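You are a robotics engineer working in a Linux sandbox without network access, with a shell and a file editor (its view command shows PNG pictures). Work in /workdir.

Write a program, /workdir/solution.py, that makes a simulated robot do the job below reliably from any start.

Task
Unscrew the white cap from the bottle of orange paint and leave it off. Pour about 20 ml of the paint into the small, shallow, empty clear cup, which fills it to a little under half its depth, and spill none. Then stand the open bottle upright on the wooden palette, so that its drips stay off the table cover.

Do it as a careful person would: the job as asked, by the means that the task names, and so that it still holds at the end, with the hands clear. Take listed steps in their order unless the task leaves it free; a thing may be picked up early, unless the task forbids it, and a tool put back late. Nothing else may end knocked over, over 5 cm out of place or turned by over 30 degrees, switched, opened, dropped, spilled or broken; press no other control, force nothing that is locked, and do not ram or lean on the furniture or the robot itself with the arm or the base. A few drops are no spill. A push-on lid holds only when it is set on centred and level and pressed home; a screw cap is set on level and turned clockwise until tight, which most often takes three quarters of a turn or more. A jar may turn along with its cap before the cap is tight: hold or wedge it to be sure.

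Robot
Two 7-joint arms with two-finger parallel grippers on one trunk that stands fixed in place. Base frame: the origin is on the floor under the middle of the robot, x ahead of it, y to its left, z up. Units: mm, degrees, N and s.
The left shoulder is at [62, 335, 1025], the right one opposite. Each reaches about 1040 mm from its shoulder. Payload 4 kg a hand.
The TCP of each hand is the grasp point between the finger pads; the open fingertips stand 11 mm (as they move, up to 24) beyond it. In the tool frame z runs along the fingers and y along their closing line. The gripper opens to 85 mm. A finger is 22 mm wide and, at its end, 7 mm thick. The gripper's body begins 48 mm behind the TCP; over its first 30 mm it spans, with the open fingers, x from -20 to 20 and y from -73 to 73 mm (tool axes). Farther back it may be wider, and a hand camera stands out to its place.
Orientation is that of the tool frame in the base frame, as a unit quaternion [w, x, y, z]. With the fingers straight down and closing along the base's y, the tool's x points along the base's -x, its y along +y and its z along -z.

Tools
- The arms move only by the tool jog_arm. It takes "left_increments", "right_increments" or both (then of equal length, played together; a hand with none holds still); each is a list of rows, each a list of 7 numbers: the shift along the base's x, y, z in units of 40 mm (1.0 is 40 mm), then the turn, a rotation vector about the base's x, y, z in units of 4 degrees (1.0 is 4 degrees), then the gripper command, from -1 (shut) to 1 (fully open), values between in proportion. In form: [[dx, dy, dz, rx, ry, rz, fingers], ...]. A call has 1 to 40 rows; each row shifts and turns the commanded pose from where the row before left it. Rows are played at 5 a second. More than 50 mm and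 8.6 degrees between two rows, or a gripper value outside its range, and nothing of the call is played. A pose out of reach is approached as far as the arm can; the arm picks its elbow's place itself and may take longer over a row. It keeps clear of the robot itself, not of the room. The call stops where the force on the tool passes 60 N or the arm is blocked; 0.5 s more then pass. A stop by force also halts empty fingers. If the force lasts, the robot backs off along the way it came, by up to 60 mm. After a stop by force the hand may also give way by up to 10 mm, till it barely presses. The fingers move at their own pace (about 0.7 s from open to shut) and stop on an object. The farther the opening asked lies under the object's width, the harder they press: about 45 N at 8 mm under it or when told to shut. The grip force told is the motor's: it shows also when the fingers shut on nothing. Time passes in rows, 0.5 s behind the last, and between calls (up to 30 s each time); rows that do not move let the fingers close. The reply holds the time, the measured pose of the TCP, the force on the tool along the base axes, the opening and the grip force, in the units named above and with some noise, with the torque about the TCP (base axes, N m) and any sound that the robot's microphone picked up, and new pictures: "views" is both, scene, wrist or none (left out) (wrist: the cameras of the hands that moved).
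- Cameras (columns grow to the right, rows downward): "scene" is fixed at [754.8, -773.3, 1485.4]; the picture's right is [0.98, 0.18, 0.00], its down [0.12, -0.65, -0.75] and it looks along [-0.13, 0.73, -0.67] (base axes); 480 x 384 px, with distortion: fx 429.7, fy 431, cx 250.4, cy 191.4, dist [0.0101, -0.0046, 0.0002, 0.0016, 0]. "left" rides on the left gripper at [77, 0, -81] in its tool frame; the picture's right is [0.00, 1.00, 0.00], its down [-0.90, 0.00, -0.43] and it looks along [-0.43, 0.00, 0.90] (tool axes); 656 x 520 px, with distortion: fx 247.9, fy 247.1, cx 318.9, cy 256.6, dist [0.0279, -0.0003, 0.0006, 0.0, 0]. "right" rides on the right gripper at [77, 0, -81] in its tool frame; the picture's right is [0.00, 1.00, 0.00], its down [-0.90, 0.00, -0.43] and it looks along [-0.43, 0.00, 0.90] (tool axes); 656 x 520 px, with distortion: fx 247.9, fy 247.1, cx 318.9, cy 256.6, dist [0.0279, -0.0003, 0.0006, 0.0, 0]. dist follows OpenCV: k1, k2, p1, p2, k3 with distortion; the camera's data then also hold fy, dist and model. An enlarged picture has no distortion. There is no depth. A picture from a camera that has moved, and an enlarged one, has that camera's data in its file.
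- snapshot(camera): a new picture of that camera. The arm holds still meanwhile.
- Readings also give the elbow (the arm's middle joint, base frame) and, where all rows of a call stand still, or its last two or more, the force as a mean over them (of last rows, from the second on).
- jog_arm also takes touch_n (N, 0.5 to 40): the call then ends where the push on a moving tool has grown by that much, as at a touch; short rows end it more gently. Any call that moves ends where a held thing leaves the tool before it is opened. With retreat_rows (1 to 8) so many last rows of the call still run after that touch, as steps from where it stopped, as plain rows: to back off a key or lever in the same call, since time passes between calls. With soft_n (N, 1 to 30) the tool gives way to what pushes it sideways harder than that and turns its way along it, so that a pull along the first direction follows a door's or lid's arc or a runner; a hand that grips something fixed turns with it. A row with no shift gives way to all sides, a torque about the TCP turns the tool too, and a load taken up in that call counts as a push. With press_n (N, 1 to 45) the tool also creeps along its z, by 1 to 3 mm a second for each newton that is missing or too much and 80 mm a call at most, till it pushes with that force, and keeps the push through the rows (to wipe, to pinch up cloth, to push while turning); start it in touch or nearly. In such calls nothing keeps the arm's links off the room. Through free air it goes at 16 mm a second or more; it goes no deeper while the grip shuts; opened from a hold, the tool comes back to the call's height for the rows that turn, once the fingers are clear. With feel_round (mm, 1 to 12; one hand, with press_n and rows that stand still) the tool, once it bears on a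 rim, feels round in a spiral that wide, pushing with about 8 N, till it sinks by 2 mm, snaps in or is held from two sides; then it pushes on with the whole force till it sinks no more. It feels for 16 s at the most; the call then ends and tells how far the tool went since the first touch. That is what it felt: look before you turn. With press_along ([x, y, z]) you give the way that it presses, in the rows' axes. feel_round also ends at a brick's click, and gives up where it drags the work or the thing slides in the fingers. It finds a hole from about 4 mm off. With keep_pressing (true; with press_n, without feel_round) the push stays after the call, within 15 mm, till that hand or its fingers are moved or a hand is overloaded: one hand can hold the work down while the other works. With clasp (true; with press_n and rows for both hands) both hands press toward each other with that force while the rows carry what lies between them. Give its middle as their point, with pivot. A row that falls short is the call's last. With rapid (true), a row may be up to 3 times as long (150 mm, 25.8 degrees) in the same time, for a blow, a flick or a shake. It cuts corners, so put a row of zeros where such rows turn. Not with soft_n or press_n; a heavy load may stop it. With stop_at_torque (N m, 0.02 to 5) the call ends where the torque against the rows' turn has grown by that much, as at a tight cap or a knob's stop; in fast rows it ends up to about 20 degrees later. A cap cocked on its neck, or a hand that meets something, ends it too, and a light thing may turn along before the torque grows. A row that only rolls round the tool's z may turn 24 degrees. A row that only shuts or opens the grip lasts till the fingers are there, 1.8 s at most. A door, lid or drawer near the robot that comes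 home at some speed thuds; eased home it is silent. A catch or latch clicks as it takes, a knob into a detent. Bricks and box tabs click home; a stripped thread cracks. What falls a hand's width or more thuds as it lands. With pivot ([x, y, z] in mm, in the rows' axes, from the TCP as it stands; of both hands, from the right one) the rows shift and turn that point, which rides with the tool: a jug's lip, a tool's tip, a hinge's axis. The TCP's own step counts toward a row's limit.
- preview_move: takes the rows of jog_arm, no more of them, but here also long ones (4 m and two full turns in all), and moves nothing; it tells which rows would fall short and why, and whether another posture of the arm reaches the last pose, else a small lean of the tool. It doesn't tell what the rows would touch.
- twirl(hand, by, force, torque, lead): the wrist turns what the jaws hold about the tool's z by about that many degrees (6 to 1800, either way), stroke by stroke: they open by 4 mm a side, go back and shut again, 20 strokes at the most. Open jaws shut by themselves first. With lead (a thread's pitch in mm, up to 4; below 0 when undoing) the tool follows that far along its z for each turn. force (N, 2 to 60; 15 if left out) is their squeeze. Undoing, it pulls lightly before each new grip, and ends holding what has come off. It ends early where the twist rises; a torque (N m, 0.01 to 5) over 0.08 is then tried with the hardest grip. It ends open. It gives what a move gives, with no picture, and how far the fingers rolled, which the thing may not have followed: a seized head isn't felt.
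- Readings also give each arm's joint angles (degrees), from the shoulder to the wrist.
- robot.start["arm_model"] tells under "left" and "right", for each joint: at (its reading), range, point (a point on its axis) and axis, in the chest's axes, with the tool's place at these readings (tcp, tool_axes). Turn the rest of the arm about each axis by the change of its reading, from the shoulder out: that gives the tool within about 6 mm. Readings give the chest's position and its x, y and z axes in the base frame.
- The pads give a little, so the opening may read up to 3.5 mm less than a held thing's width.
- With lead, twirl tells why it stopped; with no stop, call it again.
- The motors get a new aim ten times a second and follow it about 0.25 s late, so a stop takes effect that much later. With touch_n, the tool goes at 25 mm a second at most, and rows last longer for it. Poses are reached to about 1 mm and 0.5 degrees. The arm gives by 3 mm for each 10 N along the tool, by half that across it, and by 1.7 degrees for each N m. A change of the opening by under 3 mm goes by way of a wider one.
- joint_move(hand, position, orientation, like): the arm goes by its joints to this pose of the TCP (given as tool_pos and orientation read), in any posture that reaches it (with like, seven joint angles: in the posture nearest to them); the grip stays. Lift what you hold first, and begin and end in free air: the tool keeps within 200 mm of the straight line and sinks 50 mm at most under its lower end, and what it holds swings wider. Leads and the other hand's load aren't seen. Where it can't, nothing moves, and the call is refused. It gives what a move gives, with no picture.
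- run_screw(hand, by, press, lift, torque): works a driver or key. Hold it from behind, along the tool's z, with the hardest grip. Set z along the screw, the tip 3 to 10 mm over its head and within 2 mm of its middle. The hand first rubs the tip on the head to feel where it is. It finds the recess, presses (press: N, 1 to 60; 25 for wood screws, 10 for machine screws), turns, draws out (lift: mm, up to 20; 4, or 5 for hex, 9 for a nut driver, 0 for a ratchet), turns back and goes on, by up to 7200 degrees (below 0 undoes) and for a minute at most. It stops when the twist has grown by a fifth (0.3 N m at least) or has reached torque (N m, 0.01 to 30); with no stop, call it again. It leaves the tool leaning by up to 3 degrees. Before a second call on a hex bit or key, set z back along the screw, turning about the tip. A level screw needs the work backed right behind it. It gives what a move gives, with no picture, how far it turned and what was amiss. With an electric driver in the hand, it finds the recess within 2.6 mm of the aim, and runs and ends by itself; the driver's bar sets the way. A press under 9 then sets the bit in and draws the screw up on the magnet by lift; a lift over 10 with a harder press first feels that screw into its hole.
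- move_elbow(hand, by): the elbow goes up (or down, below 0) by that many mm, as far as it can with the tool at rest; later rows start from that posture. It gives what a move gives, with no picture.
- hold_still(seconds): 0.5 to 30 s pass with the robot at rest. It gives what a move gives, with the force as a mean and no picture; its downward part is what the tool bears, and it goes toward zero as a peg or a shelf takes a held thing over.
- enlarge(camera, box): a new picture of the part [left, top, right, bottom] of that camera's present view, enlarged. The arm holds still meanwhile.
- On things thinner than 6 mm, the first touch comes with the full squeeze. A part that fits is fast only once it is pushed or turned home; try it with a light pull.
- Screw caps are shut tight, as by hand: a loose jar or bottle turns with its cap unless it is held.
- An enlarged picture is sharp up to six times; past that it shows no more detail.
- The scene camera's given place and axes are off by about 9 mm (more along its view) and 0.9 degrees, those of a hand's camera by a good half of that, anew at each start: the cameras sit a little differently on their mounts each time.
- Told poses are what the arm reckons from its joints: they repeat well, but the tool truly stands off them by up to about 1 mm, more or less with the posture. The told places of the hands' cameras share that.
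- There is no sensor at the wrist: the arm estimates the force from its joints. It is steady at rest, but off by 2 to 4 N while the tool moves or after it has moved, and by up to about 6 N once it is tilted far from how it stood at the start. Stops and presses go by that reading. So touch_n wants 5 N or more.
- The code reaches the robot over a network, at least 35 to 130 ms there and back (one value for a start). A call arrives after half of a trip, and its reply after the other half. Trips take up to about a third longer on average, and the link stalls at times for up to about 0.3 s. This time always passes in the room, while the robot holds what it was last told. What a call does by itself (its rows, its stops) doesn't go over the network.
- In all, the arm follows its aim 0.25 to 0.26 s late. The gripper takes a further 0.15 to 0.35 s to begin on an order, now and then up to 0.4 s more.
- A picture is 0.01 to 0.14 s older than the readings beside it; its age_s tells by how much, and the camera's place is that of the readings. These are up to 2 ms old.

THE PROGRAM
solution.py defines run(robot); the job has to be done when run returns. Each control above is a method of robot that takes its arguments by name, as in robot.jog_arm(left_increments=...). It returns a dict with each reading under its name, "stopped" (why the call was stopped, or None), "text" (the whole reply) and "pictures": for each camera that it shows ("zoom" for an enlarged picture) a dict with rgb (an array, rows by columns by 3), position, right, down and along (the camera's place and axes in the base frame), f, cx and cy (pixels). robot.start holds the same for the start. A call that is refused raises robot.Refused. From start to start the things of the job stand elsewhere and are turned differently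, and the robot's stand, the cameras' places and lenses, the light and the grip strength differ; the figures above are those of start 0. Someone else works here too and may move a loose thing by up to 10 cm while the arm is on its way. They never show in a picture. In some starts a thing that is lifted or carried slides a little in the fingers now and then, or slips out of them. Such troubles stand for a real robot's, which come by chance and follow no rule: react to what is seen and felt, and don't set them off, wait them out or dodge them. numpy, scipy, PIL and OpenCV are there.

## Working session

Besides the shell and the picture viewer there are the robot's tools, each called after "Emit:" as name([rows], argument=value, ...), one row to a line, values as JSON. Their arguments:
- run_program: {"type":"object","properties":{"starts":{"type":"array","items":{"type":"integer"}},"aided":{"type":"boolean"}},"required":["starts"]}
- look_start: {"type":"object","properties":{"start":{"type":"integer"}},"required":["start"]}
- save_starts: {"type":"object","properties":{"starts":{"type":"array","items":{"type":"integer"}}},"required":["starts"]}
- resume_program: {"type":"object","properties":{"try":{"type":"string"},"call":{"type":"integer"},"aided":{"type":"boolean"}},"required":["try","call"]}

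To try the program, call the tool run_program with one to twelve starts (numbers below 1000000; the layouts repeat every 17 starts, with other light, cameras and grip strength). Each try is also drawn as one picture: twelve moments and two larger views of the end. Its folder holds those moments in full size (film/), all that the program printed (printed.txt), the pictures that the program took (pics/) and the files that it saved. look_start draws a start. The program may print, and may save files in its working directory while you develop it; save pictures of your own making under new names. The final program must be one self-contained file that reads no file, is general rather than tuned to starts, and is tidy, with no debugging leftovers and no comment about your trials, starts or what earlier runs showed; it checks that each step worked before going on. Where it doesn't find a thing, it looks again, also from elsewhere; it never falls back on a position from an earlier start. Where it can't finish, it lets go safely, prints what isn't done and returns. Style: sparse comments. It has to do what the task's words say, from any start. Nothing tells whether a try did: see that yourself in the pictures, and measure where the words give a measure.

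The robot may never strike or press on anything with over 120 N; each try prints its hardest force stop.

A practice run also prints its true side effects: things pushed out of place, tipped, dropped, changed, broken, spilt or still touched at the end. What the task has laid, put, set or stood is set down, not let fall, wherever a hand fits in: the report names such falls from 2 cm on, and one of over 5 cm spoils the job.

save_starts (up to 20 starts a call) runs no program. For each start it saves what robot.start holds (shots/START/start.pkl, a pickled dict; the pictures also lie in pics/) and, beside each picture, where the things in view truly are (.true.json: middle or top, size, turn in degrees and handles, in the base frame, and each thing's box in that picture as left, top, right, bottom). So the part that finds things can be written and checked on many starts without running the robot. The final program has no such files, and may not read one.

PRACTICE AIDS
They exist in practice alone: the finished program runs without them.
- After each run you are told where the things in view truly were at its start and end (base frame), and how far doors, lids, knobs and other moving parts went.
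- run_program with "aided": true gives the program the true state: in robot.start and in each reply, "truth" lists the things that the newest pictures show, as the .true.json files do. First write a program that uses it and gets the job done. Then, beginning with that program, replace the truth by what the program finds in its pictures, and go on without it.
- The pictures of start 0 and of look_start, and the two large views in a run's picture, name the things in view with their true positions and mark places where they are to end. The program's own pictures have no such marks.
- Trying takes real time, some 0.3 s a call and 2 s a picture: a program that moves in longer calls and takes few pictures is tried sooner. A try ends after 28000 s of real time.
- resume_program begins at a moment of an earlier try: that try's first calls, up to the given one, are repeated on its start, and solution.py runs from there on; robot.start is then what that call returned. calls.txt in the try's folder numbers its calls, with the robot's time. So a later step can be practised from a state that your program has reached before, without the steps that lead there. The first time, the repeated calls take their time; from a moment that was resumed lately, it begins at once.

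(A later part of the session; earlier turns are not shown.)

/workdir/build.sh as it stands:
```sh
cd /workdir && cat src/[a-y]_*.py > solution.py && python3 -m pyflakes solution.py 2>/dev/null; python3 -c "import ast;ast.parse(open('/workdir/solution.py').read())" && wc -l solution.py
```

```bash
cd /workdir && cat src/d_calib.py src/e_find.py
```

```text
def calibrate(views, cameras):
    """Finds how each camera sits on its mount from features that several pictures share."""
    sift, matcher = cv2.SIFT_create(1500, contrastThreshold=0.015), cv2.BFMatcher()
    features = []
    for view in views:
        keys, marks = sift.detectAndCompute(cv2.cvtColor(view.rgb, cv2.COLOR_RGB2GRAY), None)
        features.append((np.array([k.pt for k in keys]), marks))
    pairs = []
    for (a, (pa, da)), (b, (pb, db)) in itertools.combinations(zip(views, features), 2):
        if da is None or db is None or length(a.pos - b.pos) < 60:
            continue
        found = [m[0] for m in matcher.knnMatch(da, db, k=2) if len(m) == 2 and m[0].distance < 0.8 * m[1].distance]
        if len(found) > 3:
            pairs.append((a, b, pa[[m.queryIdx for m in found]], pb[[m.trainIdx for m in found]]))

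    def meet(a, b, pa, pb):
        ra, rb = unit(a.rays(pa)), unit(b.rays(pb))
        normal, base = np.cross(ra, rb), b.pos - a.pos
        sine = np.maximum(length(normal), 1e-6)
        ta = (np.cross(base, rb) * normal).sum(-1) / sine ** 2
        tb = (np.cross(base, ra) * normal).sum(-1) / sine ** 2
        miss = normal @ base / sine / np.hypot(ta / a.focal[0], tb / b.focal[0])
        return miss, (np.minimum(ta, tb) > 130) & (np.maximum(ta, tb) < 2500) & (sine > 0.1)

    guess, doubt = np.array([c.offset for c in cameras]), np.array([c.doubt for c in cameras])

    def apply(x):
        for camera, offset in zip(cameras, guess + x.reshape(-1, 6) * doubt):
            camera.offset = offset
        for view in views:
            view.settle()

    def error(x, kept, scale):
        apply(x)
        miss = np.concatenate([meet(*pair)[0] for pair in kept] + [np.zeros(1)])
        return np.r_[np.sign(miss) * np.sqrt(np.log1p((miss / scale) ** 2)), x]

    x = np.zeros(guess.size)
    apply(x)
    for gate, scale in ((9.0, 2.0), (3.0, 0.8), (1.5, 0.6)):
        kept = []
        for a, b, pa, pb in pairs:
            miss, sound = meet(a, b, pa, pb)
            good = sound & (np.abs(miss) < gate)
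            kept.append((a, b, pa[good], pb[good]))
        x = optimize.least_squares(error, x, args=(kept, scale), max_nfev=12).x
        apply(x)


# ---------------------------------------------------------------- finding things

def outline(*corners):
    """Points (radius, height, slope of the normal) along a turned profile, from its foot upward."""
    corners = np.array(corners, float)
    sides = np.diff(corners, axis=0)
    slopes = np.degrees(np.arctan2(-sides[:, 0], sides[:, 1]))
    points = []
    for i, (corner, side, slope) in enumerate(zip(corners, sides, slopes)):
        if i:
            points += [(*corner, s) for s in np.arange(min(slopes[i - 1], slope), max(slopes[i - 1], slope), 4.0)]
        if abs(slope) < 90:
            points += [(*corner + side * t, slope) for t in np.arange(2, length(side), 4) / length(side)]
    return np.array(points)


BODY = outline((0, 0), (26.5, 0), (BOTTLE_RADIUS, 3), (BOTTLE_RADIUS, 105), (30.2, 108), (22.5, 120.5))
NECK = outline((NECK_RADIUS, 127), (NECK_RADIUS, BOTTLE_HEIGHT), (0, BOTTLE_HEIGHT))


def edge_contrast(view, shape, foot, axis, gap):
    """How much more orange it is just inside than just outside the silhouette of a turned shape."""
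    radius, height, slope = shape.T
    out, up = np.cos(np.radians(slope)), np.sin(np.radians(slope))
    eye = view.pos - foot
    rise = (eye * axis).sum(-1, keepdims=True)
    toward = eye - rise * axis
    cos = (radius - up * (rise - height) / np.maximum(out, 1e-3)) / length(toward)[..., None]
    sin = np.sqrt(np.maximum(1 - cos ** 2, 0))
    toward, axis = unit(toward)[..., None, :], axis[..., None, :]
    total = 0.0
    for side in (-1, 1):
        radial = cos[..., None] * toward + side * sin[..., None] * np.cross(axis, toward)
        points = foot[..., None, :] + radius[:, None] * radial + height[:, None] * axis
        step = gap * (out[:, None] * radial + up[:, None] * axis)
        contrast = view.sample(view.orange, points - step, np.nan) - view.sample(view.orange, points + step, np.nan)
        total = total + np.nansum(contrast * (sin > 0), -1)
    return total / np.maximum(2 * (sin > 0).sum(-1), 1)


def best_views(scores, share=0.5):
    """Mean over the views that show a thing best; in the others it may be hidden."""
    ranked = np.sort(np.array(scores, float), axis=0)[::-1]
    return ranked[:int(np.ceil(share * len(ranked)))].mean(0)


def find_bottle(views, centre, span):
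    """Where the bottle is at the height of the grip; it may lean a little, as on the palette's edge."""
    def score(fits, gap):
        lean = fits[..., 2:]
        axis = unit(np.radians(lean) @ np.eye(2, 3) + UP)
        foot = above(fits, GRIP_HEIGHT + length(lean) / 2) - GRIP_HEIGHT * axis
        contrasts = [edge_contrast(v, BODY, foot, axis, gap) for v in views]
        return 0.6 * best_views(contrasts) + 0.4 * best_views(contrasts, 0.7) - length(lean) / 60

    def settle(lean):
        fits = np.hstack([places, np.tile(lean, (len(places), 1))])
        fit, _ = climb(partial(score, gap=4), fits[np.argmax(score(fits, 6))], [3, 3, 2, 2])
        return climb(partial(score, gap=2.5), fit, [1, 1, 1, 1])

    places = lattice(centre, span, 5)
    glow = best_views([np.maximum(*(v.sample(v.orange, above(places, h)) for h in (5, 85))) for v in views])
    places = places[np.argsort(-glow)[:int(6 * span)]]
    fit, quality = max(map(settle, [(0, 0), (5, 0), (-5, 0), (0, 5), (0, -5)]), key=lambda found: found[1])
    return fit[:2], quality


def rim_contrast(view, places, radius, height, sign, gap, enough=0.15):
    """How evenly a thin level ring stands out, brighter (sign 1) or darker (-1) than both its sides."""
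    centres = above(places, height)[..., None, :]
    inner, rim, outer = (sign * view.sample(view.tints[2], centres + r * circle(24), np.nan)
                         for r in (radius - gap, radius, radius + gap))
    return np.nan_to_num(np.clip(np.minimum(rim - inner, rim - outer), -0.03, enough)).mean(-1)


def find_rim(views, places, radius, height, sign):
    def score(p, gap):
        return best_views([rim_contrast(v, p, radius, height, sign, gap) for v in views])

    return climb(lambda p: score(p, 5), places[np.argmax(score(places, 6))], [2, 2])


def find_cup(views, centre, span):
    """The clear cup: a bright rim with no shadow at its foot, as filled and lidded cups have."""
    places = lattice(centre, span, 3.5)
    foot = above(places, 0)[:, None]
    clear = [np.median(v.sample(v.tints[2], foot + 48 * circle(5), -9), -1)
             - v.sample(v.tints[2], foot + 23 * circle(6), -99).min(-1) < 0.25 for v in views]
    return find_rim(views, np.vstack([places[best_views(clear) > 0.7], places[:1]]), CUP_RIM, CUP_HEIGHT, 1)


def find_glass(views, centre, span):
    return find_rim(views, lattice(centre, span, 4), 34, 150, -1)


def find_palette(views, centre, span):
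    """A board with the table cover all round it; its quality is how well its area agrees."""
    def seen(kind, points):
        return best_views([v.sample(getattr(v, kind), points) for v in views], 0.3)

    places = above(lattice(centre, span, 15), PALETTE_THICKNESS)[:, None]
    likely = seen("palette", places + 88 * circle(16)).mean(-1) * seen("cover", places + 170 * circle(16)).mean(-1)
    places = lattice(places[np.argmax(likely), 0], 200, 5)
    board = seen("palette", above(places, PALETTE_THICKNESS)).reshape(81, 81) > 0.6
    board = ndimage.binary_fill_holes(ndimage.binary_closing(board, iterations=3))
    parts, _ = ndimage.label(ndimage.binary_opening(board, iterations=5))
    if not parts[25:56, 25:56].any():
        return centre[:2], 0.0
    board = places[(parts == largest(parts[25:56, 25:56])).ravel()]
    return board.mean(0), 1 - abs(len(board) * 25 / PALETTE_AREA - 1)


# Each finder with the quality that it must reach and the height at which it must see the thing.
FINDERS = {"bottle": (find_bottle, 0.25, 90), "cup": (find_cup, 0.05, CUP_HEIGHT),
           "glass": (find_glass, 0.06, 150), "palette": (find_palette, 0.65, PALETTE_THICKNESS)}


def held_bottle(pos, rot, seat):
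    """Foot and axis of the bottle in a hand; seat is how far it sits ahead, aside, low and leaning."""
    ahead, aside, slide, lean = np.moveaxis(np.asarray(seat, float), -1, 0)
    level = rot @ tool_frame(0.0, GRIP_PITCH).T
    axis = slant(np.zeros_like(lean), 90 - lean) @ level.T
    grip = pos + np.stack([GRIP_AHEAD + ahead, aside, 0 * aside], -1) @ level.T
    return grip - axis * (GRIP_HEIGHT + slide)[..., None], axis


def find_seat(view, pos, rot, capped, expected):
    shape = BODY if capped else np.vstack([BODY, NECK])

    def score(seats, gap):
        return edge_contrast(view, shape, *held_bottle(pos, rot, seats), gap) - (seats[..., 3] / 35) ** 2

    seats = np.array(list(itertools.product(range(-12, 10, 3), (0,), range(-6, 46, 3), range(-15, 16, 5))), float)
    guesses = [expected, *seats[np.argsort(-score(seats, 2.5))[:3]]]
    rough = [climb(lambda s: score(s, 2), guess, [2, 1, 2, 3])[0] for guess in guesses]
    return max((climb(lambda s: score(s, 1), seat, [1, 0.5, 1, 1.5]) for seat in [expected, *rough]), key=lambda f: f[1])


def rim_quality(view, place):
    inner, rim, outer = (view.sample(view.tints[2], above(place, CUP_HEIGHT) + (CUP_RIM + r) * circle(120))
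                         for r in (-2.5, 0, 2.5))
    return (np.clip(rim - inner, -0.1, 0.3) + np.clip(rim - outer, -0.1, 0.3)).mean() / 2


def centre_rim(view, place):
    """The cup's place to a fraction of a millimetre, from an enlarged picture."""
    score = partial(rim_quality, view)
    return climb(score, max(lattice(place, 12, 1.5), key=score), [0.7, 0.7])


def paint_in_cup(view, place):
    """Millilitres, from where the paint's surface meets the far wall of the cup."""
    far = heading(bearing(above(place, 0) - view.pos) + np.linspace(-75, 75, 60))
    depth = np.arange(0, 25, 0.1)
    radius = CUP_FLOOR_RADIUS + CUP_FLARE * depth
    edge = above(place, CUP_FLOOR + depth)[:, None] + radius[:, None, None] * far
    contrast = (view.sample(view.orange, edge - 0.8 * far) - view.sample(view.orange, edge + 0.8 * far)).mean(-1)
    if contrast.max() < 0.25:
        floor = above(place, CUP_FLOOR) + np.array([4, 9, 13, 17])[:, None, None] * far
        return 3 * view.sample(view.orange, floor).mean()
    weight = np.maximum(contrast - 0.7 * contrast.max(), 0)
    volume = np.pi * depth * (CUP_FLOOR_RADIUS ** 2 + CUP_FLOOR_RADIUS * radius + radius ** 2) / 3000
    return weight @ volume / weight.sum()
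```

```bash
cd /workdir && cat src/f_table.py; cat src/x_inject.py src/y_log.py; cat ev.py
```

```text
# ---------------------------------------------------------------- free room

class Table:
    """The table top and how high things stand on it, carved from where the pictures show bare cover."""

    CELL, SPAN, LAYER, LAYERS = 5, 620, 10, 16
    LOOSE = {"bottle": (32, 141), "cup": (32, 30), "glass": (36, 152), "cap": (25, 18)}

    def __init__(self, views, centre, places):
        self.places = places
        self.cells = lattice(centre, self.SPAN, self.CELL)
        self.shape = (2 * self.SPAN // self.CELL + 1,) * 2
        bare = [ndimage.distance_transform_edt(v.cover).astype(np.float32) for v in views]
        seen = np.array([v.sample(b, above(self.cells, 0), np.nan) for v, b in zip(views, bare)])
        top = (seen > 0).sum(0) >= np.maximum(3, 0.7 * np.isfinite(seen).sum(0))
        parts, count = ndimage.label(ndimage.binary_opening(top.reshape(self.shape), iterations=3))
        if not count:
            raise Trouble("the table is not to be seen")
        corners = cv2.convexHull(np.argwhere(parts == largest(parts))[:, ::-1].astype(np.int32))
        top = cv2.fillConvexPoly(np.zeros(self.shape, np.uint8), corners, 1) > 0
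        self.inset = self.CELL * (ndimage.distance_transform_edt(top) - ndimage.distance_transform_edt(~top))
        self.heights, solid = np.zeros(self.shape), top
        for height in self.LAYER * np.arange(1, self.LAYERS + 1):
            filled = self.inset > 35
            points = above(self.cells[filled.ravel()], height)
            free = sum(v.sample(b, points) * length(points - v.pos) / v.focal[0] > 2.5 for v, b in zip(views, bare))
            filled[filled] = free < (2 if height <= 50 else 1)
            solid = filled & ndimage.binary_dilation(solid)
            if height == 60:
                # The canvas on the easel has free room under it.
                solid |= ndimage.binary_opening(filled, iterations=7)
            self.heights[solid] = height
        parts, count = ndimage.label(solid)
        if count:
            self.heights[parts == largest(parts)] = np.inf
        self.forget(centre, 0)

    def forget(self, place, reach):
        """Takes a thing that is tracked by itself out of the carved heights."""
        parts, _ = ndimage.label(self.heights > 0)
        away = length(self.cells - place[:2]).reshape(self.shape)
        own = np.isin(parts, parts[away < 0.7 * reach]) & (away < reach)
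        self.heights[own | ~np.isin(parts, parts[away > reach + 35])] = 0
        self.distances = np.array([self.CELL * ndimage.distance_transform_edt(self.heights <= self.LAYER * k)
                                   for k in range(self.LAYERS + 1)], np.float32)

    def cell(self, points):
        index = np.clip(np.rint((points[..., :2] - self.cells[0]) / self.CELL).astype(int), 0, self.shape[0] - 1)
        return index[..., 1], index[..., 0]

    def inside(self, points):
        return self.inset[self.cell(points)]

    def gap(self, balls, ignore=()):
        """The least distance from balls to anything that reaches up to their undersides."""
        under = balls[..., 2] - balls[..., 3] - TABLE
        layer = np.clip((under - 15) // self.LAYER, 0, self.LAYERS).astype(int)
        gaps = self.distances[(layer, *self.cell(balls))] - self.CELL / 2
        for name, (radius, height) in self.LOOSE.items():
            if name in self.places and name not in ignore:
                near = length(balls[..., :2] - self.places[name]) - radius
                gaps = np.where(under < height + 7, np.minimum(gaps, near), gaps)
        return (gaps - balls[..., 3]).min(-1)


# ---------------------------------------------------------------- planning
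# A station is (x, y, az): where the upright bottle is, and which way the right hand points at it.

BEARINGS = np.arange(-70.0, 111.0, 10.0)
STATION_SCALE = np.array([1, 1, 2.5])
POUR_TILTS = (0, 20, 40, 60, 80, 100)
CLOSE, WIDE = (410, 460, 520), (520, 600, 700)


def stations_at(places, bearings=BEARINGS):
    stations = np.empty(np.broadcast_shapes(np.shape(places)[:-1], np.shape(bearings)) + (3,))
    stations[..., :2], stations[..., 2] = np.asarray(places)[..., :2], bearings
    return stations


def grip_pose(stations, lift=0.0, back=0.0):
    az = stations[..., 2]
    return above(stations, GRIP_HEIGHT + lift) - (GRIP_AHEAD + back) * heading(az), tool_frame(az, GRIP_PITCH)


def pour_stations(cup):
    return np.vstack([stations_at(above(cup, 0) + STAND_OFF * heading(BEARINGS + side)) for side in (-90, 90)])


def cup_side(cup, station):
    """1 where the cup is on the hand's left, -1 where it is on its right."""
    return np.sign(wrap(bearing(cup - station[:2]) - station[2]))


def pour_pose(cup, station, tilt, seat=(0, 0, 0, 0)):
    """The hand that has rolled the bottle toward the cup by tilt, with the lip over it from 50 degrees on."""
    az, side = station[2], cup_side(cup, station)
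    rot = turn(-side * tilt * heading(az)) @ tool_frame(az, GRIP_PITCH)
    foot, axis = held_bottle(np.zeros(3), rot, seat)
    lip = foot + BOTTLE_HEIGHT * axis + NECK_RADIUS * slant(az + 90 * side, -tilt)
    upright = grip_pose(station, CARRY_HEIGHT + seat[2] * np.cos(np.radians(tilt)))[0]
    over = above(cup, 0) + 2 * heading(az + 90 * side) - lip
    over[2] = upright[2] - 6 * ramp(tilt, 60, 75)
    return upright + (over - upright) * ramp(tilt, 0, 50), rot


def tilt_step(tilt, volume, rate):
    """Degrees to tip next: back from a gush, none while it runs, and little once the first drop has come."""
    if rate > 1:
        return -2 if rate > 4 else 0
    if tilt < 70:
        return 4
    return 0.4 if volume > 0.02 else 1


def sees_pour(view_from, cup, station):
    return abs(wrap(view_from - station[2] - 70 * cup_side(cup, station))) < 68


def bottle_balls(pos, rot):
    foot, axis = held_bottle(pos, rot, np.zeros(4))
    return balls_along(foot + 20 * axis, foot + 105 * axis, 4, 34)


def legs(route, longest):
    for a, b in zip(route, route[1:]):
        count = int(np.ceil(length((b - a) * STATION_SCALE) / longest))
        yield from np.linspace(a, b, count + 1)[1:]


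def toll(margin):
    return (30 / (np.maximum(margin, 0) + 2)) ** 2


class Planner:
    """Chooses where the hands work and how the bottle gets there; margins are mm of room or reach."""

    STEP, SPAN = 12, 552

    def __init__(self, table, left, right):
        self.table, self.left, self.right = table, left, right
        places = lattice(table.cells.mean(0), self.SPAN, self.STEP)
        stations = stations_at(places[:, None]).reshape(-1, 3)
        self.nodes = stations[(table.inside(stations) > 35) & (right.slack(*grip_pose(stations)) > -6)]
        index = np.rint((self.nodes - self.nodes[0]) / [self.STEP, self.STEP, 10])
        self.links = spatial.cKDTree(index).query_pairs(1.8, output_type="ndarray").T
        self.tree = spatial.cKDTree(self.nodes * STATION_SCALE)

    def hand_margin(self, pos, rot, opening, ignore=("bottle",)):
        """The wrist stays near the table, which keeps it off the chairs."""
        return least(self.table.gap(hand_balls(pos, rot, opening), ignore), self.right.slack(pos, rot),
                     self.table.inside(pos - self.right.hand * rot[..., 2]) + 260)

    def carry_margin(self, stations):
        bottle = with_radius(above(stations, CARRY_HEIGHT + 32)[..., None, :], 32)
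        return least(self.hand_margin(*grip_pose(stations, 5), 62), self.table.gap(bottle, ("bottle",)),
                     self.table.inside(stations) - 40)

    def grasp_margin(self, stations):
        poses = [grip_pose(stations, lift, back) for lift, back in ((0, 0), (0, 35), (0, 70), (150, 70))]
        return least(*(self.hand_margin(*pose, 85) for pose in poses))

    def pour_margin(self, cup, station):
        poses, ignore = [pour_pose(cup, station, tilt) for tilt in POUR_TILTS], ("bottle", "cup")
        return min(min(self.hand_margin(*pose, 62, ignore), self.table.gap(bottle_balls(*pose), ignore))
                   for pose in poses)

    def route(self, start, goals, penalties):
        """The cheapest way from a station to one of several goals, as a list of stations."""
        margin = self.carry_margin(self.nodes)
        a, b = self.links[:, (margin[self.links] > -6).all(0)]
        cost = length((self.nodes[a] - self.nodes[b]) * STATION_SCALE) * (1 + (toll(margin[a]) + toll(margin[b])) / 2)
        graph = sparse.csr_matrix((cost, (a, b)), shape=(len(margin),) * 2)
        first = self.tree.query(start * STATION_SCALE)[1]
        costs, before = csgraph.dijkstra(graph, False, first, return_predecessors=True)
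        offsets, ends = self.tree.query(goals * STATION_SCALE)
        totals = np.where(offsets < 25, costs[ends] + penalties, np.inf)
        if not np.isfinite(totals.min()):
            raise Trouble("there is no clear way for the bottle")
        best = np.argmin(totals)
        path, node = [goals[best]], ends[best]
        while node >= 0:
            path.append(self.nodes[node])
            node = before[node]
        return self.straighten([start] + path[::-1])

    def straighten(self, path):
        def cost(a, b):
            span = length((b - a) * STATION_SCALE)
            return span * (1 + toll(self.carry_margin(np.linspace(a, b, int(span / 6) + 2))).mean())

        run = np.cumsum([0] + [cost(a, b) for a, b in zip(path, path[1:])])
        kept = [0]
        while kept[-1] < len(path) - 1:
            i = kept[-1]
            kept.append(next(j for j in range(len(path) - 1, i, -1) if cost(path[i], path[j]) <= run[j] - run[i] + 1))
        return np.array([path[i] for i in kept])

    @staticmethod
    def penalty(margin):
        return np.where(margin > 2, 150 * toll(margin), np.inf)

    def grasp(self):
        goals = stations_at(self.table.places["bottle"])
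        roomiest = self.nodes[np.argmax(self.carry_margin(self.nodes))]
        return self.route(roomiest, goals, self.penalty(self.grasp_margin(goals)))[-1]

    def to_uncap(self, start):
        goals = np.vstack([start, self.nodes])
        cap, down = above(goals, CAP_GRIP_HEIGHT), tool_frame(0.0, 90.0)
        swept = with_radius(cap[:, None] + np.outer([25, 90, 180], UP), [50, 75, 100])
        margin = least(self.carry_margin(goals), self.table.gap(swept, ("bottle",)) - 10,
                       self.left.slack(cap, down), self.left.slack(above(goals, FLY_HEIGHT), down) + 10,
                       length(goals[:, :2] - self.table.places["palette"]) - 170)
        return self.route(start, goals, self.penalty(margin))

    def to_pour(self, start):
        cup = self.table.places["cup"]
        goals, (_, _, sides, watch) = pour_stations(cup), self.lookouts(cup, CLOSE)
        margin = [min(self.pour_margin(cup, g), watch[sees_pour(sides, cup, g)].max(initial=-1)) for g in goals]
        hidden = np.array([cup_side(cup, g) < 0 for g in goals])
        return self.route(start, goals, self.penalty(np.array(margin)) + 1500 * hidden)

    def to_palette(self, start):
        palette = self.table.places["palette"]
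        goals = stations_at(lattice(palette, 20, 20)[:, None]).reshape(-1, 3)
        return self.route(start, goals, self.penalty(self.grasp_margin(goals)) + 10 * length(goals[:, :2] - palette))

    def swept_by(self, route, pouring=False):
        """Balls that the right arm and the bottle pass through along a route."""
        poses = [grip_pose(station) for station in (route[0], *legs(route, 40))]
        if pouring:
            poses += [pour_pose(self.table.places["cup"], route[-1], tilt) for tilt in POUR_TILTS]
        return np.vstack([part for pose in poses for part in (self.right.balls(*pose), bottle_balls(*pose))])

    def cap_rest(self, start):
        """A bare spot for the cap, near by but out of the way of what is still to come."""
        to_come = self.swept_by([start])
        with contextlib.suppress(Trouble):
            route = self.to_pour(start)
            to_come = np.vstack([self.swept_by(route, True), self.swept_by(self.to_palette(route[-1]))])
        places = lattice(start, 420, 12)
        rot = tool_frame(bearing(above(places, 0) - self.left.shoulder), 90.0)
        pos = above(places, CAP_GRIP_HEIGHT - CAP_FOOT)
        hand, cap = hand_balls(pos, rot, 70), with_radius(above(places, 25)[:, None], 25)
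        margin = least(self.table.gap(hand), self.table.gap(cap), self.table.inside(places) - 50,
                       self.left.slack(pos, rot), self.left.slack(above(places, FLY_HEIGHT), rot),
                       gap_between(hand, self.swept_by([start])) - 20,
                       length(places - self.table.places["palette"]) - 180,
                       length(places - self.table.places["cup"]) - 100)
        costs = self.penalty(margin) + 60 * toll(gap_between(cap, to_come)) + 0.6 * length(places - start[:2])
        if not np.isfinite(costs.min()):
            raise Trouble("there is no bare spot for the cap")
        return pos[np.argmin(costs)], rot[np.argmin(costs)]

    def lookouts(self, place, distances, right=None):
        """Poses from which the left camera sees a place, with the side that they see it from and their margins."""
        target = above(place, 15)
        sides = bearing(self.left.shoulder - target) + np.arange(-100, 101, 10)
        side, distance, rise, droop = np.array(list(itertools.product(sides, distances, (40, 47, 54), (-20, -8, 4)))).T
        rot = tool_frame(side + 180, rise + droop)
        camera = target + distance[:, None] * slant(side, rise)
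        pos = camera - rot @ CAMERA_MOUNT
        arm, sight = self.left.balls(pos, rot), balls_along(target + 80 * slant(side, rise), camera, 8, 20)
        margin = least(self.left.slack(pos, rot), self.table.gap(arm) - 40, self.table.gap(sight, ("bottle",)) + 10,
                       (arm[:, :-2, 2] - arm[:, :-2, 3]).min(-1) - TABLE - 185, 780 - length(pos[:, :2]))
        if right is not None:
            margin = least(margin, gap_between(arm, right) - 30)
        liking = 60 - (distance - distances[0]) / 12 - abs(droop + 8) / 3 - abs(side - sides.mean()) / 8
        return pos, rot, side, least(margin, liking)

    def flight(self, arm, pos, rot):
        """A way through free air, straight or bowed upward or sideways, and its margin."""
        other = self.left if arm is self.right else self.right
        share = np.linspace(0, 1, 9)[1:, None]
        rots = turn(share * turn_between(arm.rot, rot)) @ arm.rot
        home = unit((pos + arm.pos) * [-1, -1, 0])
        bows = np.array([up * UP + back * home for up in (0, 70, 140) for back in (0, 100, -100, 200)])
        paths = arm.pos + share * (pos - arm.pos) + bows[:, None] * np.sin(np.pi * share)
        balls = arm.balls(paths, rots)
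        margin = least(self.table.gap(balls), gap_between(balls, other.body()), arm.slack(paths, rots) + 20, 40)
        margin = margin[:, :-1].min(1)
        best = np.argmax(margin - length(bows) / 20)
        return list(zip(paths[best], rots)), margin[best]

    def staging(self, station):
        """A roomy pose in free air in which the right arm can take up its posture for a station."""
        pos, rot = above(lattice(self.right.pos, 300, 30), 330), grip_pose(station)[1]
        balls = self.right.balls(pos, rot)
        room = least(self.table.gap(balls), gap_between(balls, self.left.body()),
                     3 * self.right.slack(pos, rot), 220)
        return pos[np.argmax(room - length(pos - grip_pose(station)[0]) / 5)], rot


CASES = {(430.0, 161.0): {('uncap', 1): {'bottle': (-70, -60)}, ('pour', 1): {'cup': (-90, -30)}, ('stand_on_palette', 1): {'palette': (-20, 90)}}, (424.0, 177.0): {('approach', 1): {'bottle': (10, -95)}, ('carry_to_pour', 2): {'cup': (40, -85)}, ('carry_to_palette', 4): {'palette': (-90, 20)}}, (444.0, 118.0): {('uncap', 1): {'bottle': (90, 20), 'glass': (60, -60)}, ('carry_to_pour', 1): {'cup': (-70, -60)}, ('carry_to_palette', 7): {'palette': (70, 60)}}, (425.0, 176.0): {('approach', 1): {'bottle': (-90, 30)}, ('pour', 1): {'cup': (-90, 40)}, ('carry_to_palette', 2): {'palette': (-60, -60)}}, (371.0, -64.0): {('uncap', 1): {'bottle': (-30, -90)}, ('carry_to_pour', 3): {'cup': (-95, 10)}, ('stand_on_palette', 1): {'palette': (80, 50)}}}
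def _wrong(method, when):
    inner = getattr(Job, method)
    def outer(self, *a):
        case = CASES.get(tuple(np.round(self.rig.robot.start["left_tool_pos"][:2])), {})
        self.counts = getattr(self, "counts", {})
        phase = method + ("" if method != "carry_to" else "_palette" if self.poured else "_pour" if not self.capped else "_uncap")
        self.counts[phase] = self.counts.get(phase, 0) + 1
        for name, shift in case.get((phase, self.counts[phase]), {}).items():
            if name in self.places:
                self.places[name] = self.places[name] + shift
                log("INJECT", phase, name, shift)
        return inner(self, *a)
    setattr(Job, method, outer)
for _m in ("uncap", "pour", "stand_on_palette", "carry_to", "approach"):
    _wrong(_m, 0)


RIG = []
_init, _call = Rig.__init__, Rig.call
def _new_init(self, robot):
    _init(self, robot)
    self.truth, self.count = {}, 0
    RIG[:] = [self]
def _new_call(self, name, **arguments):
    reply = _call(self, name, **arguments)
    self.count += 1
    for t in (reply.get("truth") or []) if reply.get("pictures") else []:
        self.truth[t["name"]] = t
    if reply.get("stopped"):
        log("STOP", name, reply["stopped"])
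    return reply
Rig.__init__, Rig.call = _new_init, _new_call


def log(*things):
    def show(t):
        if isinstance(t, Arm):
            return (f"[{t.side[0]} t={t.rig.last['time']:.0f} p={t.pos.round(0)} j={t.reading('joint angles').round(0)} F={t.reading('force').round(0)} "
                    f"op={t.reading('opening')} ez={t.reading('elbow')[2]:.0f}]")
        return f"{t:.2f}" if isinstance(t, (float, np.floating)) else str(np.round(t, 1).tolist()) if isinstance(t, np.ndarray) else str(t)[:300]
    np.set_printoptions(suppress=True, linewidth=200)
    names = {"bottle": "paint bottle", "cup": "portion cup", "glass": "white wine glass", "palette": "paint palette"}
    key = "bottle" if things[0].strip() in ("seat", "closed", "set down") else "cup" if things[0] == "rim" else things[1] if things[0].strip() in ("relook", "found") else None
    t = RIG[0].truth.get(names.get(key))
    tail = f" TRUE {t['centre']} {t['tilt']}" if t else ""
    open("log.txt", "a").write(f"{RIG[0].count} " + " ".join(map(show, things)) + tail + "\n")
import sys,glob,re
for d in sorted(glob.glob(f'/workdir/runs/{sys.argv[1]}_*'),key=lambda d:int(d.split('start')[1])):
    L=open(d+'/log.txt').read().splitlines()
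    print('==',d.split('/')[-1], 'flights', min(float(l.split()[3]) for l in L if re.match(r'\d+ watch',l)), 'watch', min(float(l.split()[2]) for l in L if re.match(r'\d+ watch',l)),
      'seatq',min(float(re.search(r'\] ([\d.]+) \[',l).group(1)) for l in L if '  seat' in l), 'twirl',[int(re.search(r't=(\d+)',b).group(1))-int(re.search(r't=(\d+)',a).group(1)) for a,b in zip([l for l in L if 'at cap' in l],[l for l in L if re.match(r'\d+ twirl',l)])],
      'tilt',[l.split()[3] for l in L if re.match(r'\d+ pour ',l)][-1:], 'pal',[l.split()[3:5] for l in L if 'on palette' in l])
    for i,l in enumerate(L):
        if re.search('MOVED|SLIP|SWING|ROLL|RIM|search|go failed|SHORT|TROUBLE|INJECT',l) or ('STOP' in l and 'thread' not in l and 'as was asked' not in l):
            if re.search('MOVED|SLIP',l): print('   ',L[i-1][:220])
            print('   ',l[:220])
```

```bash
cd /workdir && cat src/g_job.py
```

```text
# ---------------------------------------------------------------- the job

SURVEY = ((520, 90, 1130, 40, 64), (450, 170, 1010, 0, 40), (500, 330, 1090, -30, 54))
APPROACH = ((150, 70), (0, 70), (0, 35), (0, 0))
SEAT_TO_WORK, SEAT_TO_CARRY = (10, 5, 8, 7), (10, 5, 22, 10)


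class Job:
    def __init__(self, robot):
        self.rig = Rig(robot)
        self.left, self.right = self.rig.left, self.rig.right
        self.table = self.planner = self.station = None
        self.places = {}
        self.seat, self.seat_bias, self.seat_limits = np.zeros(4), np.zeros(4), SEAT_TO_WORK
        self.capped, self.tilt, self.poured, self.parked = True, 0.0, 0.0, False

    # ---- looking

    def survey(self):
        rig = self.rig
        views = [View(rig.robot.start["pictures"][name], camera) for name, camera in rig.cameras.items()]
        focus = views[0].on_level(views[0].centre, 40)
        middle = (self.left.pos[1] + self.right.pos[1]) / 2
        for arm, side in ((self.left, 1), (self.right, -1)):
            for x, y, z, az, pitch in SURVEY:
                rot = tool_frame(bearing(focus - arm.shoulder) + side * az, pitch)
                arm.roll_toward(rot)
                arm.move(arm.within_reach(np.array([x, middle + side * y, z], float), rot), rot)
                views.append(rig.look(arm.side))
            rig.cameras[arm.side].locate([v for v in views if v.camera.name == arm.side], arm.pos, arm.rot)
            log("survey", arm)
        self.left.swing(self.left.pos, self.left.rot)
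        for camera in rig.cameras.values():
            camera.balance(views)
        calibrate(views, list(rig.cameras.values()))
        self.table = Table(views, focus, self.places)
        self.planner = Planner(self.table, self.left, self.right)
        for name, (finder, enough, _) in FINDERS.items():
            place, quality = finder(views, focus, 450)
            log("found", name, place, quality)
            if quality > enough:
                self.places[name] = place
            elif name != "glass":
                self.search(name, focus, 450)
        self.table.forget(self.places["bottle"], 62)
        self.table.forget(self.places["palette"], 168)
        self.right.swing(*self.planner.staging(self.planner.grasp()))
        log("staged", self.right, self.left)

    def search(self, name, centre, span):
        """Looks for a thing from other sides."""
        finder, enough, _ = FINDERS[name]
        views = [self.rig.look("scene"), self.rig.look("right")] if name == "palette" else []
        for offset in (0, 55, -55):
            aim = bearing(self.left.shoulder - above(centre, 0)) + offset
            self.watch(centre, WIDE, self.right.body(), lambda side: abs(wrap(side - aim)) < 25)
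            views.append(self.rig.look("left"))
            place, quality = finder(views, centre, span)
            log("search", name, place, quality)
            if quality > enough:
                self.places[name] = place
                return
        raise Trouble(f"the {name} is not to be found")

    def screens(self, view):
        """Balls that may hide the table from a camera."""
        arms = [arm.body() for arm in (self.left, self.right) if arm.side != view.camera.name]
        return np.vstack([*arms, with_radius(above(self.places["bottle"], np.array([25, 55, 85, 120])), 36)])

    def has_moved(self, views, *names):
        """Finds things anew in the pictures that show their places, and tells whether any has moved."""
        moved = False
        for name in set(names) & set(self.places):
            finder, enough, height = FINDERS[name]
            marks = above(self.places[name], height) + 22 * circle(8)
            clear = [v for v in views if name == "palette" or v.shows(marks, self.screens(v)).all()]
            if not clear:
                continue
            place, quality = finder(clear, self.places[name], 115)
            log("  relook", name, "".join(v.camera.name[0] for v in clear), place, quality, length(place - self.places[name]))
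            # A palette that is partly hidden seems to have shifted.
            slack = 10 + (170 * (1 - quality) if name == "palette" else 0)
            if quality > enough and length(place - self.places[name]) > slack:
                self.places[name], moved = place, True
                log("MOVED", name)
        return moved

    def is_on_palette(self, place):
        ring = above(place, PALETTE_THICKNESS) + np.vstack([r * circle(36) for r in (42, 50, 58)])
        board = bare = 0.0
        for view in map(self.rig.look, self.rig.cameras):
            shown = ring[view.shows(ring, self.screens(view))]
            board, bare = board + view.sample(view.palette, shown).sum(), bare + view.sample(view.cover, shown).sum()
        log("on palette", board, bare)
        return board > 10 + 6 * bare

    def fly(self, arm, pos, rot):
        if arm.is_at(pos, rot):
            return
        arm.roll_toward(rot)
        if not arm.follow(self.planner.flight(arm, pos, rot)[0]) and not arm.is_at(pos, rot):
            log("SWING", arm, pos)
            arm.swing(pos, rot)
        if not arm.is_at(pos, rot):
            arm.go(pos, rot)
        arm.raise_elbow()
        log("fly", arm)

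    def watch(self, place, distances, swept, suits=np.isfinite):
        """Takes the left camera to where it sees a place from a side that suits, out of the right arm's way."""
        pos, rot, side, margin = self.planner.lookouts(place, distances, swept)
        merit = np.minimum(margin, 45) + margin / 4 - length(pos - self.left.pos) / 30
        merit += 100 * (suits(side) & (margin > 0))
        for i in np.argsort(-merit)[:200]:
            merit[i] += 1000 + 3 * min(self.planner.flight(self.left, pos[i], rot[i])[1], 25)
        for _ in range(3):
            best = np.argmax(merit)
            log("watch", margin[best], self.planner.flight(self.left, pos[best], rot[best])[1])
            with contextlib.suppress(Trouble):
                return self.fly(self.left, pos[best], rot[best])
            merit[length(pos - pos[best]) < 150] = -np.inf
        raise Trouble("the left hand finds no place to watch from")

    # ---- the bottle in the right hand

    def floor(self):
        return PALETTE_THICKNESS * (length(self.station[:2] - self.places["palette"]) < 125)

    def take_bottle(self):
        right = self.right
        for attempt in range(6):
            stages = APPROACH[2:]
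            if self.station is None:
                if attempt:
                    self.search("bottle", self.places["bottle"], 200)
                station, stages = self.planner.grasp(), APPROACH[1:]
                self.watch(station, CLOSE, np.vstack([right.balls(*grip_pose(station, *s)) for s in APPROACH]))
                self.fly(right, *grip_pose(station, *APPROACH[0]))
                self.station = station
            if self.approach(stages) and self.close_on_bottle():
                return
            self.withdraw()
        raise Trouble("the bottle could not be gripped")

    def approach(self, stages):
        """Brings the open hand round the bottle, as long as each look shows it about where it was."""
        for lift, back in stages:
            views = [self.rig.look("left"), self.rig.look("right")]
            place, quality = find_bottle(views, self.places["bottle"], 115)
            log("  relook", "bottle", place, quality, length(place - self.places["bottle"]))
            if quality < FINDERS["bottle"][1]:
                return False
            shift, self.places["bottle"] = length(place - self.places["bottle"]), place
            if self.has_moved(views, "cup", "glass") or shift > 18:
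                return False
            self.station = stations_at(place, self.station[2])
            if self.right.move(*grip_pose(self.station, lift + self.floor(), back), step=20):
                return False
        return self.look_at_seat()[1] > 0.15

    def look_at_seat(self):
        return find_seat(self.rig.look("right"), self.right.pos, self.right.rot, self.capped, self.seat + self.seat_bias)

    def close_on_bottle(self):
        self.right.open_to(0)
        if self.capped:
            self.seat_bias = self.look_at_seat()[0] * [0, 1, 1, 0]
        log("closed", self.right, self.seat_bias)
        return self.is_seated() and abs(self.seat[0]) < 8

    def release(self):
        """Opens the right hand and backs it off the bottle."""
        self.right.open_to(85)
        self.seat = np.zeros(4)
        forward = heading(self.station[2])
        ahead = (above(self.station, 0) - self.right.pos) @ forward
        self.right.go(self.right.pos - max(APPROACH[0][1] + GRIP_AHEAD - ahead, 0) * forward, step=20)

    def withdraw(self):
        self.release()
        self.right.go(above(self.right.pos, GRIP_HEIGHT + APPROACH[0][0]))
        self.station = None

    def is_seated(self):
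        """Measures how the bottle sits in the hand, and tells whether that is still good."""
        seat, quality = self.look_at_seat()
        self.seat = seat - self.seat_bias
        log("  seat", self.seat, quality, self.right)
        return self.right.holds(2 * BOTTLE_RADIUS) and quality > 0.15 and (abs(self.seat) < self.seat_limits).all()

    def set_down(self):
        right = self.right
        pos, rot = grip_pose(self.station, self.floor() + max(self.seat[2], 0))
        if right.pos[2] > pos[2] + 7:
            right.move(pos + 5 * UP, rot, step=8)
        if right.pos[2] > pos[2]:
            right.move(pos - 2 * UP, rot, step=3, touch_n=7)
        self.places["bottle"] = held_bottle(right.pos, right.rot, self.seat * [1, 0, 0, 0])[0][:2]
        log("set down", right)

    def take_anew(self):
        log("SLIP")
        self.set_down()
        self.release()
        self.take_bottle()

    def carry(self, plan, watch, *names):
        """Carries the bottle leg by leg, and plans anew after a slip or when one of the named things has moved."""
        for _ in range(12):
            route = plan(self.station)
            log("route", route)
            watch(route)
            if self.has_moved([self.rig.look("left")], *names):
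                continue
            if all(self.carry_to(station) and not self.has_moved([self.rig.look("left")], *names)
                   for station in (route[0], *legs(route, 50))):
                return
        raise Trouble("the bottle could not be carried to its place")

    def carry_to(self, station):
        right, pose = self.right, grip_pose(station, CARRY_HEIGHT + max(self.seat[2], 0))
        stopped = right.move(*pose, step=17)
        arrived = right.is_at(*pose)
        if not arrived:
            log("SHORT", right, stopped)
            az = bearing(right.rot[:, 2])
            station = stations_at(right.pos + GRIP_AHEAD * heading(az), az)
        self.station, self.places["bottle"] = station, station[:2]
        if not self.is_seated():
            self.take_anew()
            return False
        if stopped:
            raise Trouble(f"the bottle has met something on its way: {stopped}")
        right.raise_elbow()
        return arrived

    # ---- the cap

    def uncap(self):
        left, planner = self.left, self.planner
        self.take_bottle()
        if length(planner.to_uncap(self.station)[-1] - self.station) > 1:
            self.carry(planner.to_uncap, lambda route: self.watch(route[-1], CLOSE, planner.swept_by(route)),
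                       "cup", "glass", "palette")
            self.set_down()
        top = above(self.places["bottle"], FLY_HEIGHT)
        self.fly(left, top, tool_frame(bearing(top - left.shoulder), 90.0))
        for _ in range(4):
            if self.unscrew():
                self.capped = False
                self.put_cap_down()
                return
            left.open_to(70)
            left.go(top)
            if not self.is_seated():
                self.take_anew()
        raise Trouble("the cap does not come off")

    def unscrew(self):
        left, place = self.left, held_bottle(self.right.pos, self.right.rot, self.seat)[0]
        left.roll_toward(tool_frame(self.station[2], 90.0), 100, 180)
        left.open_to(70)
        left.go(above(place, CAP_GRIP_HEIGHT + 25))
        left.go(above(place, CAP_GRIP_HEIGHT), step=10)
        log("at cap", left)
        self.rig.call("twirl", hand="left", by=-720, force=45, lead=-3, torque=2)
        log("twirl", left)
        if not left.holds(CAP_WIDTH):
            return False
        left.grip = SHUT
        return not left.move(left.pos + 18 * UP, step=5, touch_n=10) and left.holds(CAP_WIDTH) and self.is_open()

    def is_open(self):
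        view = self.rig.look("right")
        foot, axis = held_bottle(self.right.pos, self.right.rot, self.seat + self.seat_bias)
        neck = foot + np.outer([129, 132, 135], axis) - NECK_RADIUS * heading(self.station[2])
        log("open", view.sample(view.orange, neck).mean())
        return view.sample(view.orange, neck).mean() > 0.5

    def put_cap_down(self):
        left = self.left
        pos, rot = self.planner.cap_rest(self.station)
        left.go(above(left.pos, FLY_HEIGHT))
        self.fly(left, above(pos, FLY_HEIGHT), rot)
        left.go(pos + 8 * UP, rot)
        if not left.holds(CAP_WIDTH):
            print("The cap has slipped out of the hand.")
        left.move(pos - 3 * UP, rot, step=3, touch_n=6)
        log("cap down", left)
        self.places["cap"] = pos[:2]
        left.open_to(70)
        left.go(above(pos, FLY_HEIGHT), rot)
        left.open_to(85)

    # ---- pouring

    def pour(self):
        def watch(route):
            cup = self.places["cup"]
            self.watch(cup, CLOSE, self.planner.swept_by(route, True), lambda side: sees_pour(side, cup, route[-1]))

        for _ in range(5):
            self.carry(self.planner.to_pour, watch, "cup", "glass")
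            corners = self.rig.look("left").project(above(self.places["cup"], 25) + 58 * circle(16))
            box = np.r_[corners.min(0), corners.max(0)].round().astype(int).tolist()
            place, quality = centre_rim(self.rig.zoom("left", box), self.places["cup"])
            log("rim", place, quality)
            if quality > 0.1:
                self.places["cup"] = place
                seated = self.fill(box, 0.5 * quality)
                self.roll_to(0)
                if not seated:
                    self.take_anew()
                if self.poured > WANTED - 2.5:
                    break
            else:
                self.search("cup", self.places["cup"], 130)
        log("poured", self.poured)
        if abs(self.poured - WANTED) > 4:
            raise Trouble(f"the cup holds about {self.poured:.0f} ml")

    def roll_to(self, tilt, sweep=4.0):
        tilts = np.linspace(self.tilt, tilt, int(abs(tilt - self.tilt) // 8) + 2)[1:]
        poses = [pour_pose(self.places["cup"], self.station, t, self.seat) for t in tilts]
        stopped = self.right.follow(poses, step=20, sweep=sweep)
        self.tilt = tilt
        if stopped or not self.right.is_at(*poses[-1]):
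            log("ROLL", self.right, stopped, poses[-1][0])
            raise Trouble(f"the bottle could not be tipped: {stopped or 'out of reach'}")

    def fill(self, box, least_rim):
        """Tips the bottle bit by bit while watching the cup; tells whether it stayed seated in the hand."""
        for tilt in (25, 48):
            self.roll_to(tilt)
            if not self.is_seated():
                return False
        cup, limit, readings = self.places["cup"], POUR_TILTS[-1], []
        while self.tilt < limit:
            view = self.rig.zoom("left", box)
            if rim_quality(view, cup) < least_rim:
                log("RIM LOST", rim_quality(view, cup))
                break
            readings.append((self.rig.last["time"], paint_in_cup(view, cup)))
            (then, before), (now, volume) = readings[-3:][0], readings[-1]
            rate = (volume - before) / max(now - then, 1)
            log("pour", now, self.tilt, volume, rate, rim_quality(view, cup), self.right.reading("opening"))
            if volume + 1.9 + 0.7 * rate > WANTED:
                break
            if volume > 1.1 * self.poured + 1:
                limit = min(limit, self.tilt + 8)
            elif not self.is_seated():
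                return False
            self.roll_to(self.tilt + tilt_step(self.tilt, volume, rate))
        self.roll_to(self.tilt - 16, 8)
        self.rig.wait(4)
        self.poured = paint_in_cup(self.rig.zoom("left", box), cup)
        return self.is_seated()

    # ---- the palette

    def stand_on_palette(self):
        def watch(route):
            self.watch(self.places["palette"], WIDE, self.planner.swept_by(route))

        self.seat_limits = SEAT_TO_CARRY
        for _ in range(4):
            self.carry(self.planner.to_palette, watch, "palette", "glass")
            if self.is_on_palette(self.station):
                self.set_down()
                self.withdraw()
                self.parked = self.is_on_palette(self.find_standing())
                if self.parked:
                    return
                self.take_bottle()
            self.search("palette", self.places["palette"], 150)
        raise Trouble("the bottle does not stand on the palette")

    def find_standing(self):
        place, quality = find_bottle([self.rig.look("left"), self.rig.look("right")], self.places["bottle"], 60)
        log("standing", place, quality)
        if quality < FINDERS["bottle"][1]:
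            raise Trouble("the bottle does not stand upright")
        return place

    def let_go(self):
        """Stands the bottle up, puts the cap down and clears both hands, as far as that can be done."""
        def right_the_bottle():
            if self.tilt:
                self.roll_to(0)

        def clear_left():
            if not self.capped and self.left.holds(CAP_WIDTH):
                self.put_cap_down()
            self.left.open_to(85)
            self.left.go(above(self.left.pos, max(FLY_HEIGHT, self.left.pos[2] - TABLE)))

        def save_the_cover():
            if not self.capped and self.right.holds(2 * BOTTLE_RADIUS):
                self.stand_on_palette()

        def clear_right():
            if self.station is not None:
                if self.right.grip == SHUT:
                    self.set_down()
                self.withdraw()

        for step in (right_the_bottle, clear_left, save_the_cover, clear_right):
                step()

    def left_undone(self):
        steps = {"taking the cap off": not self.capped, "pouring 20 ml": abs(self.poured - WANTED) <= 4,
                 "standing the bottle on the palette": self.parked}
        return [step for step, done in steps.items() if not done]


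def run(robot):
    job = Job(robot)
    try:
        job.survey()
        job.uncap()
        job.pour()
        job.stand_on_palette()
    except Exception as trouble:
        log("TROUBLE", __import__("traceback").format_exc()[-290:])
        job.let_go()
        print(f"Trouble: {trouble}")
    if job.left_undone():
        print(f"Not done: {', '.join(job.left_undone())}.")
    else:
        print(f"Done: the cap is off, the cup holds about {job.poured:.1f} ml and the bottle stands on the palette.")
```

```bash
cd /workdir && sh build.sh
```

```text
1407 solution.py
```

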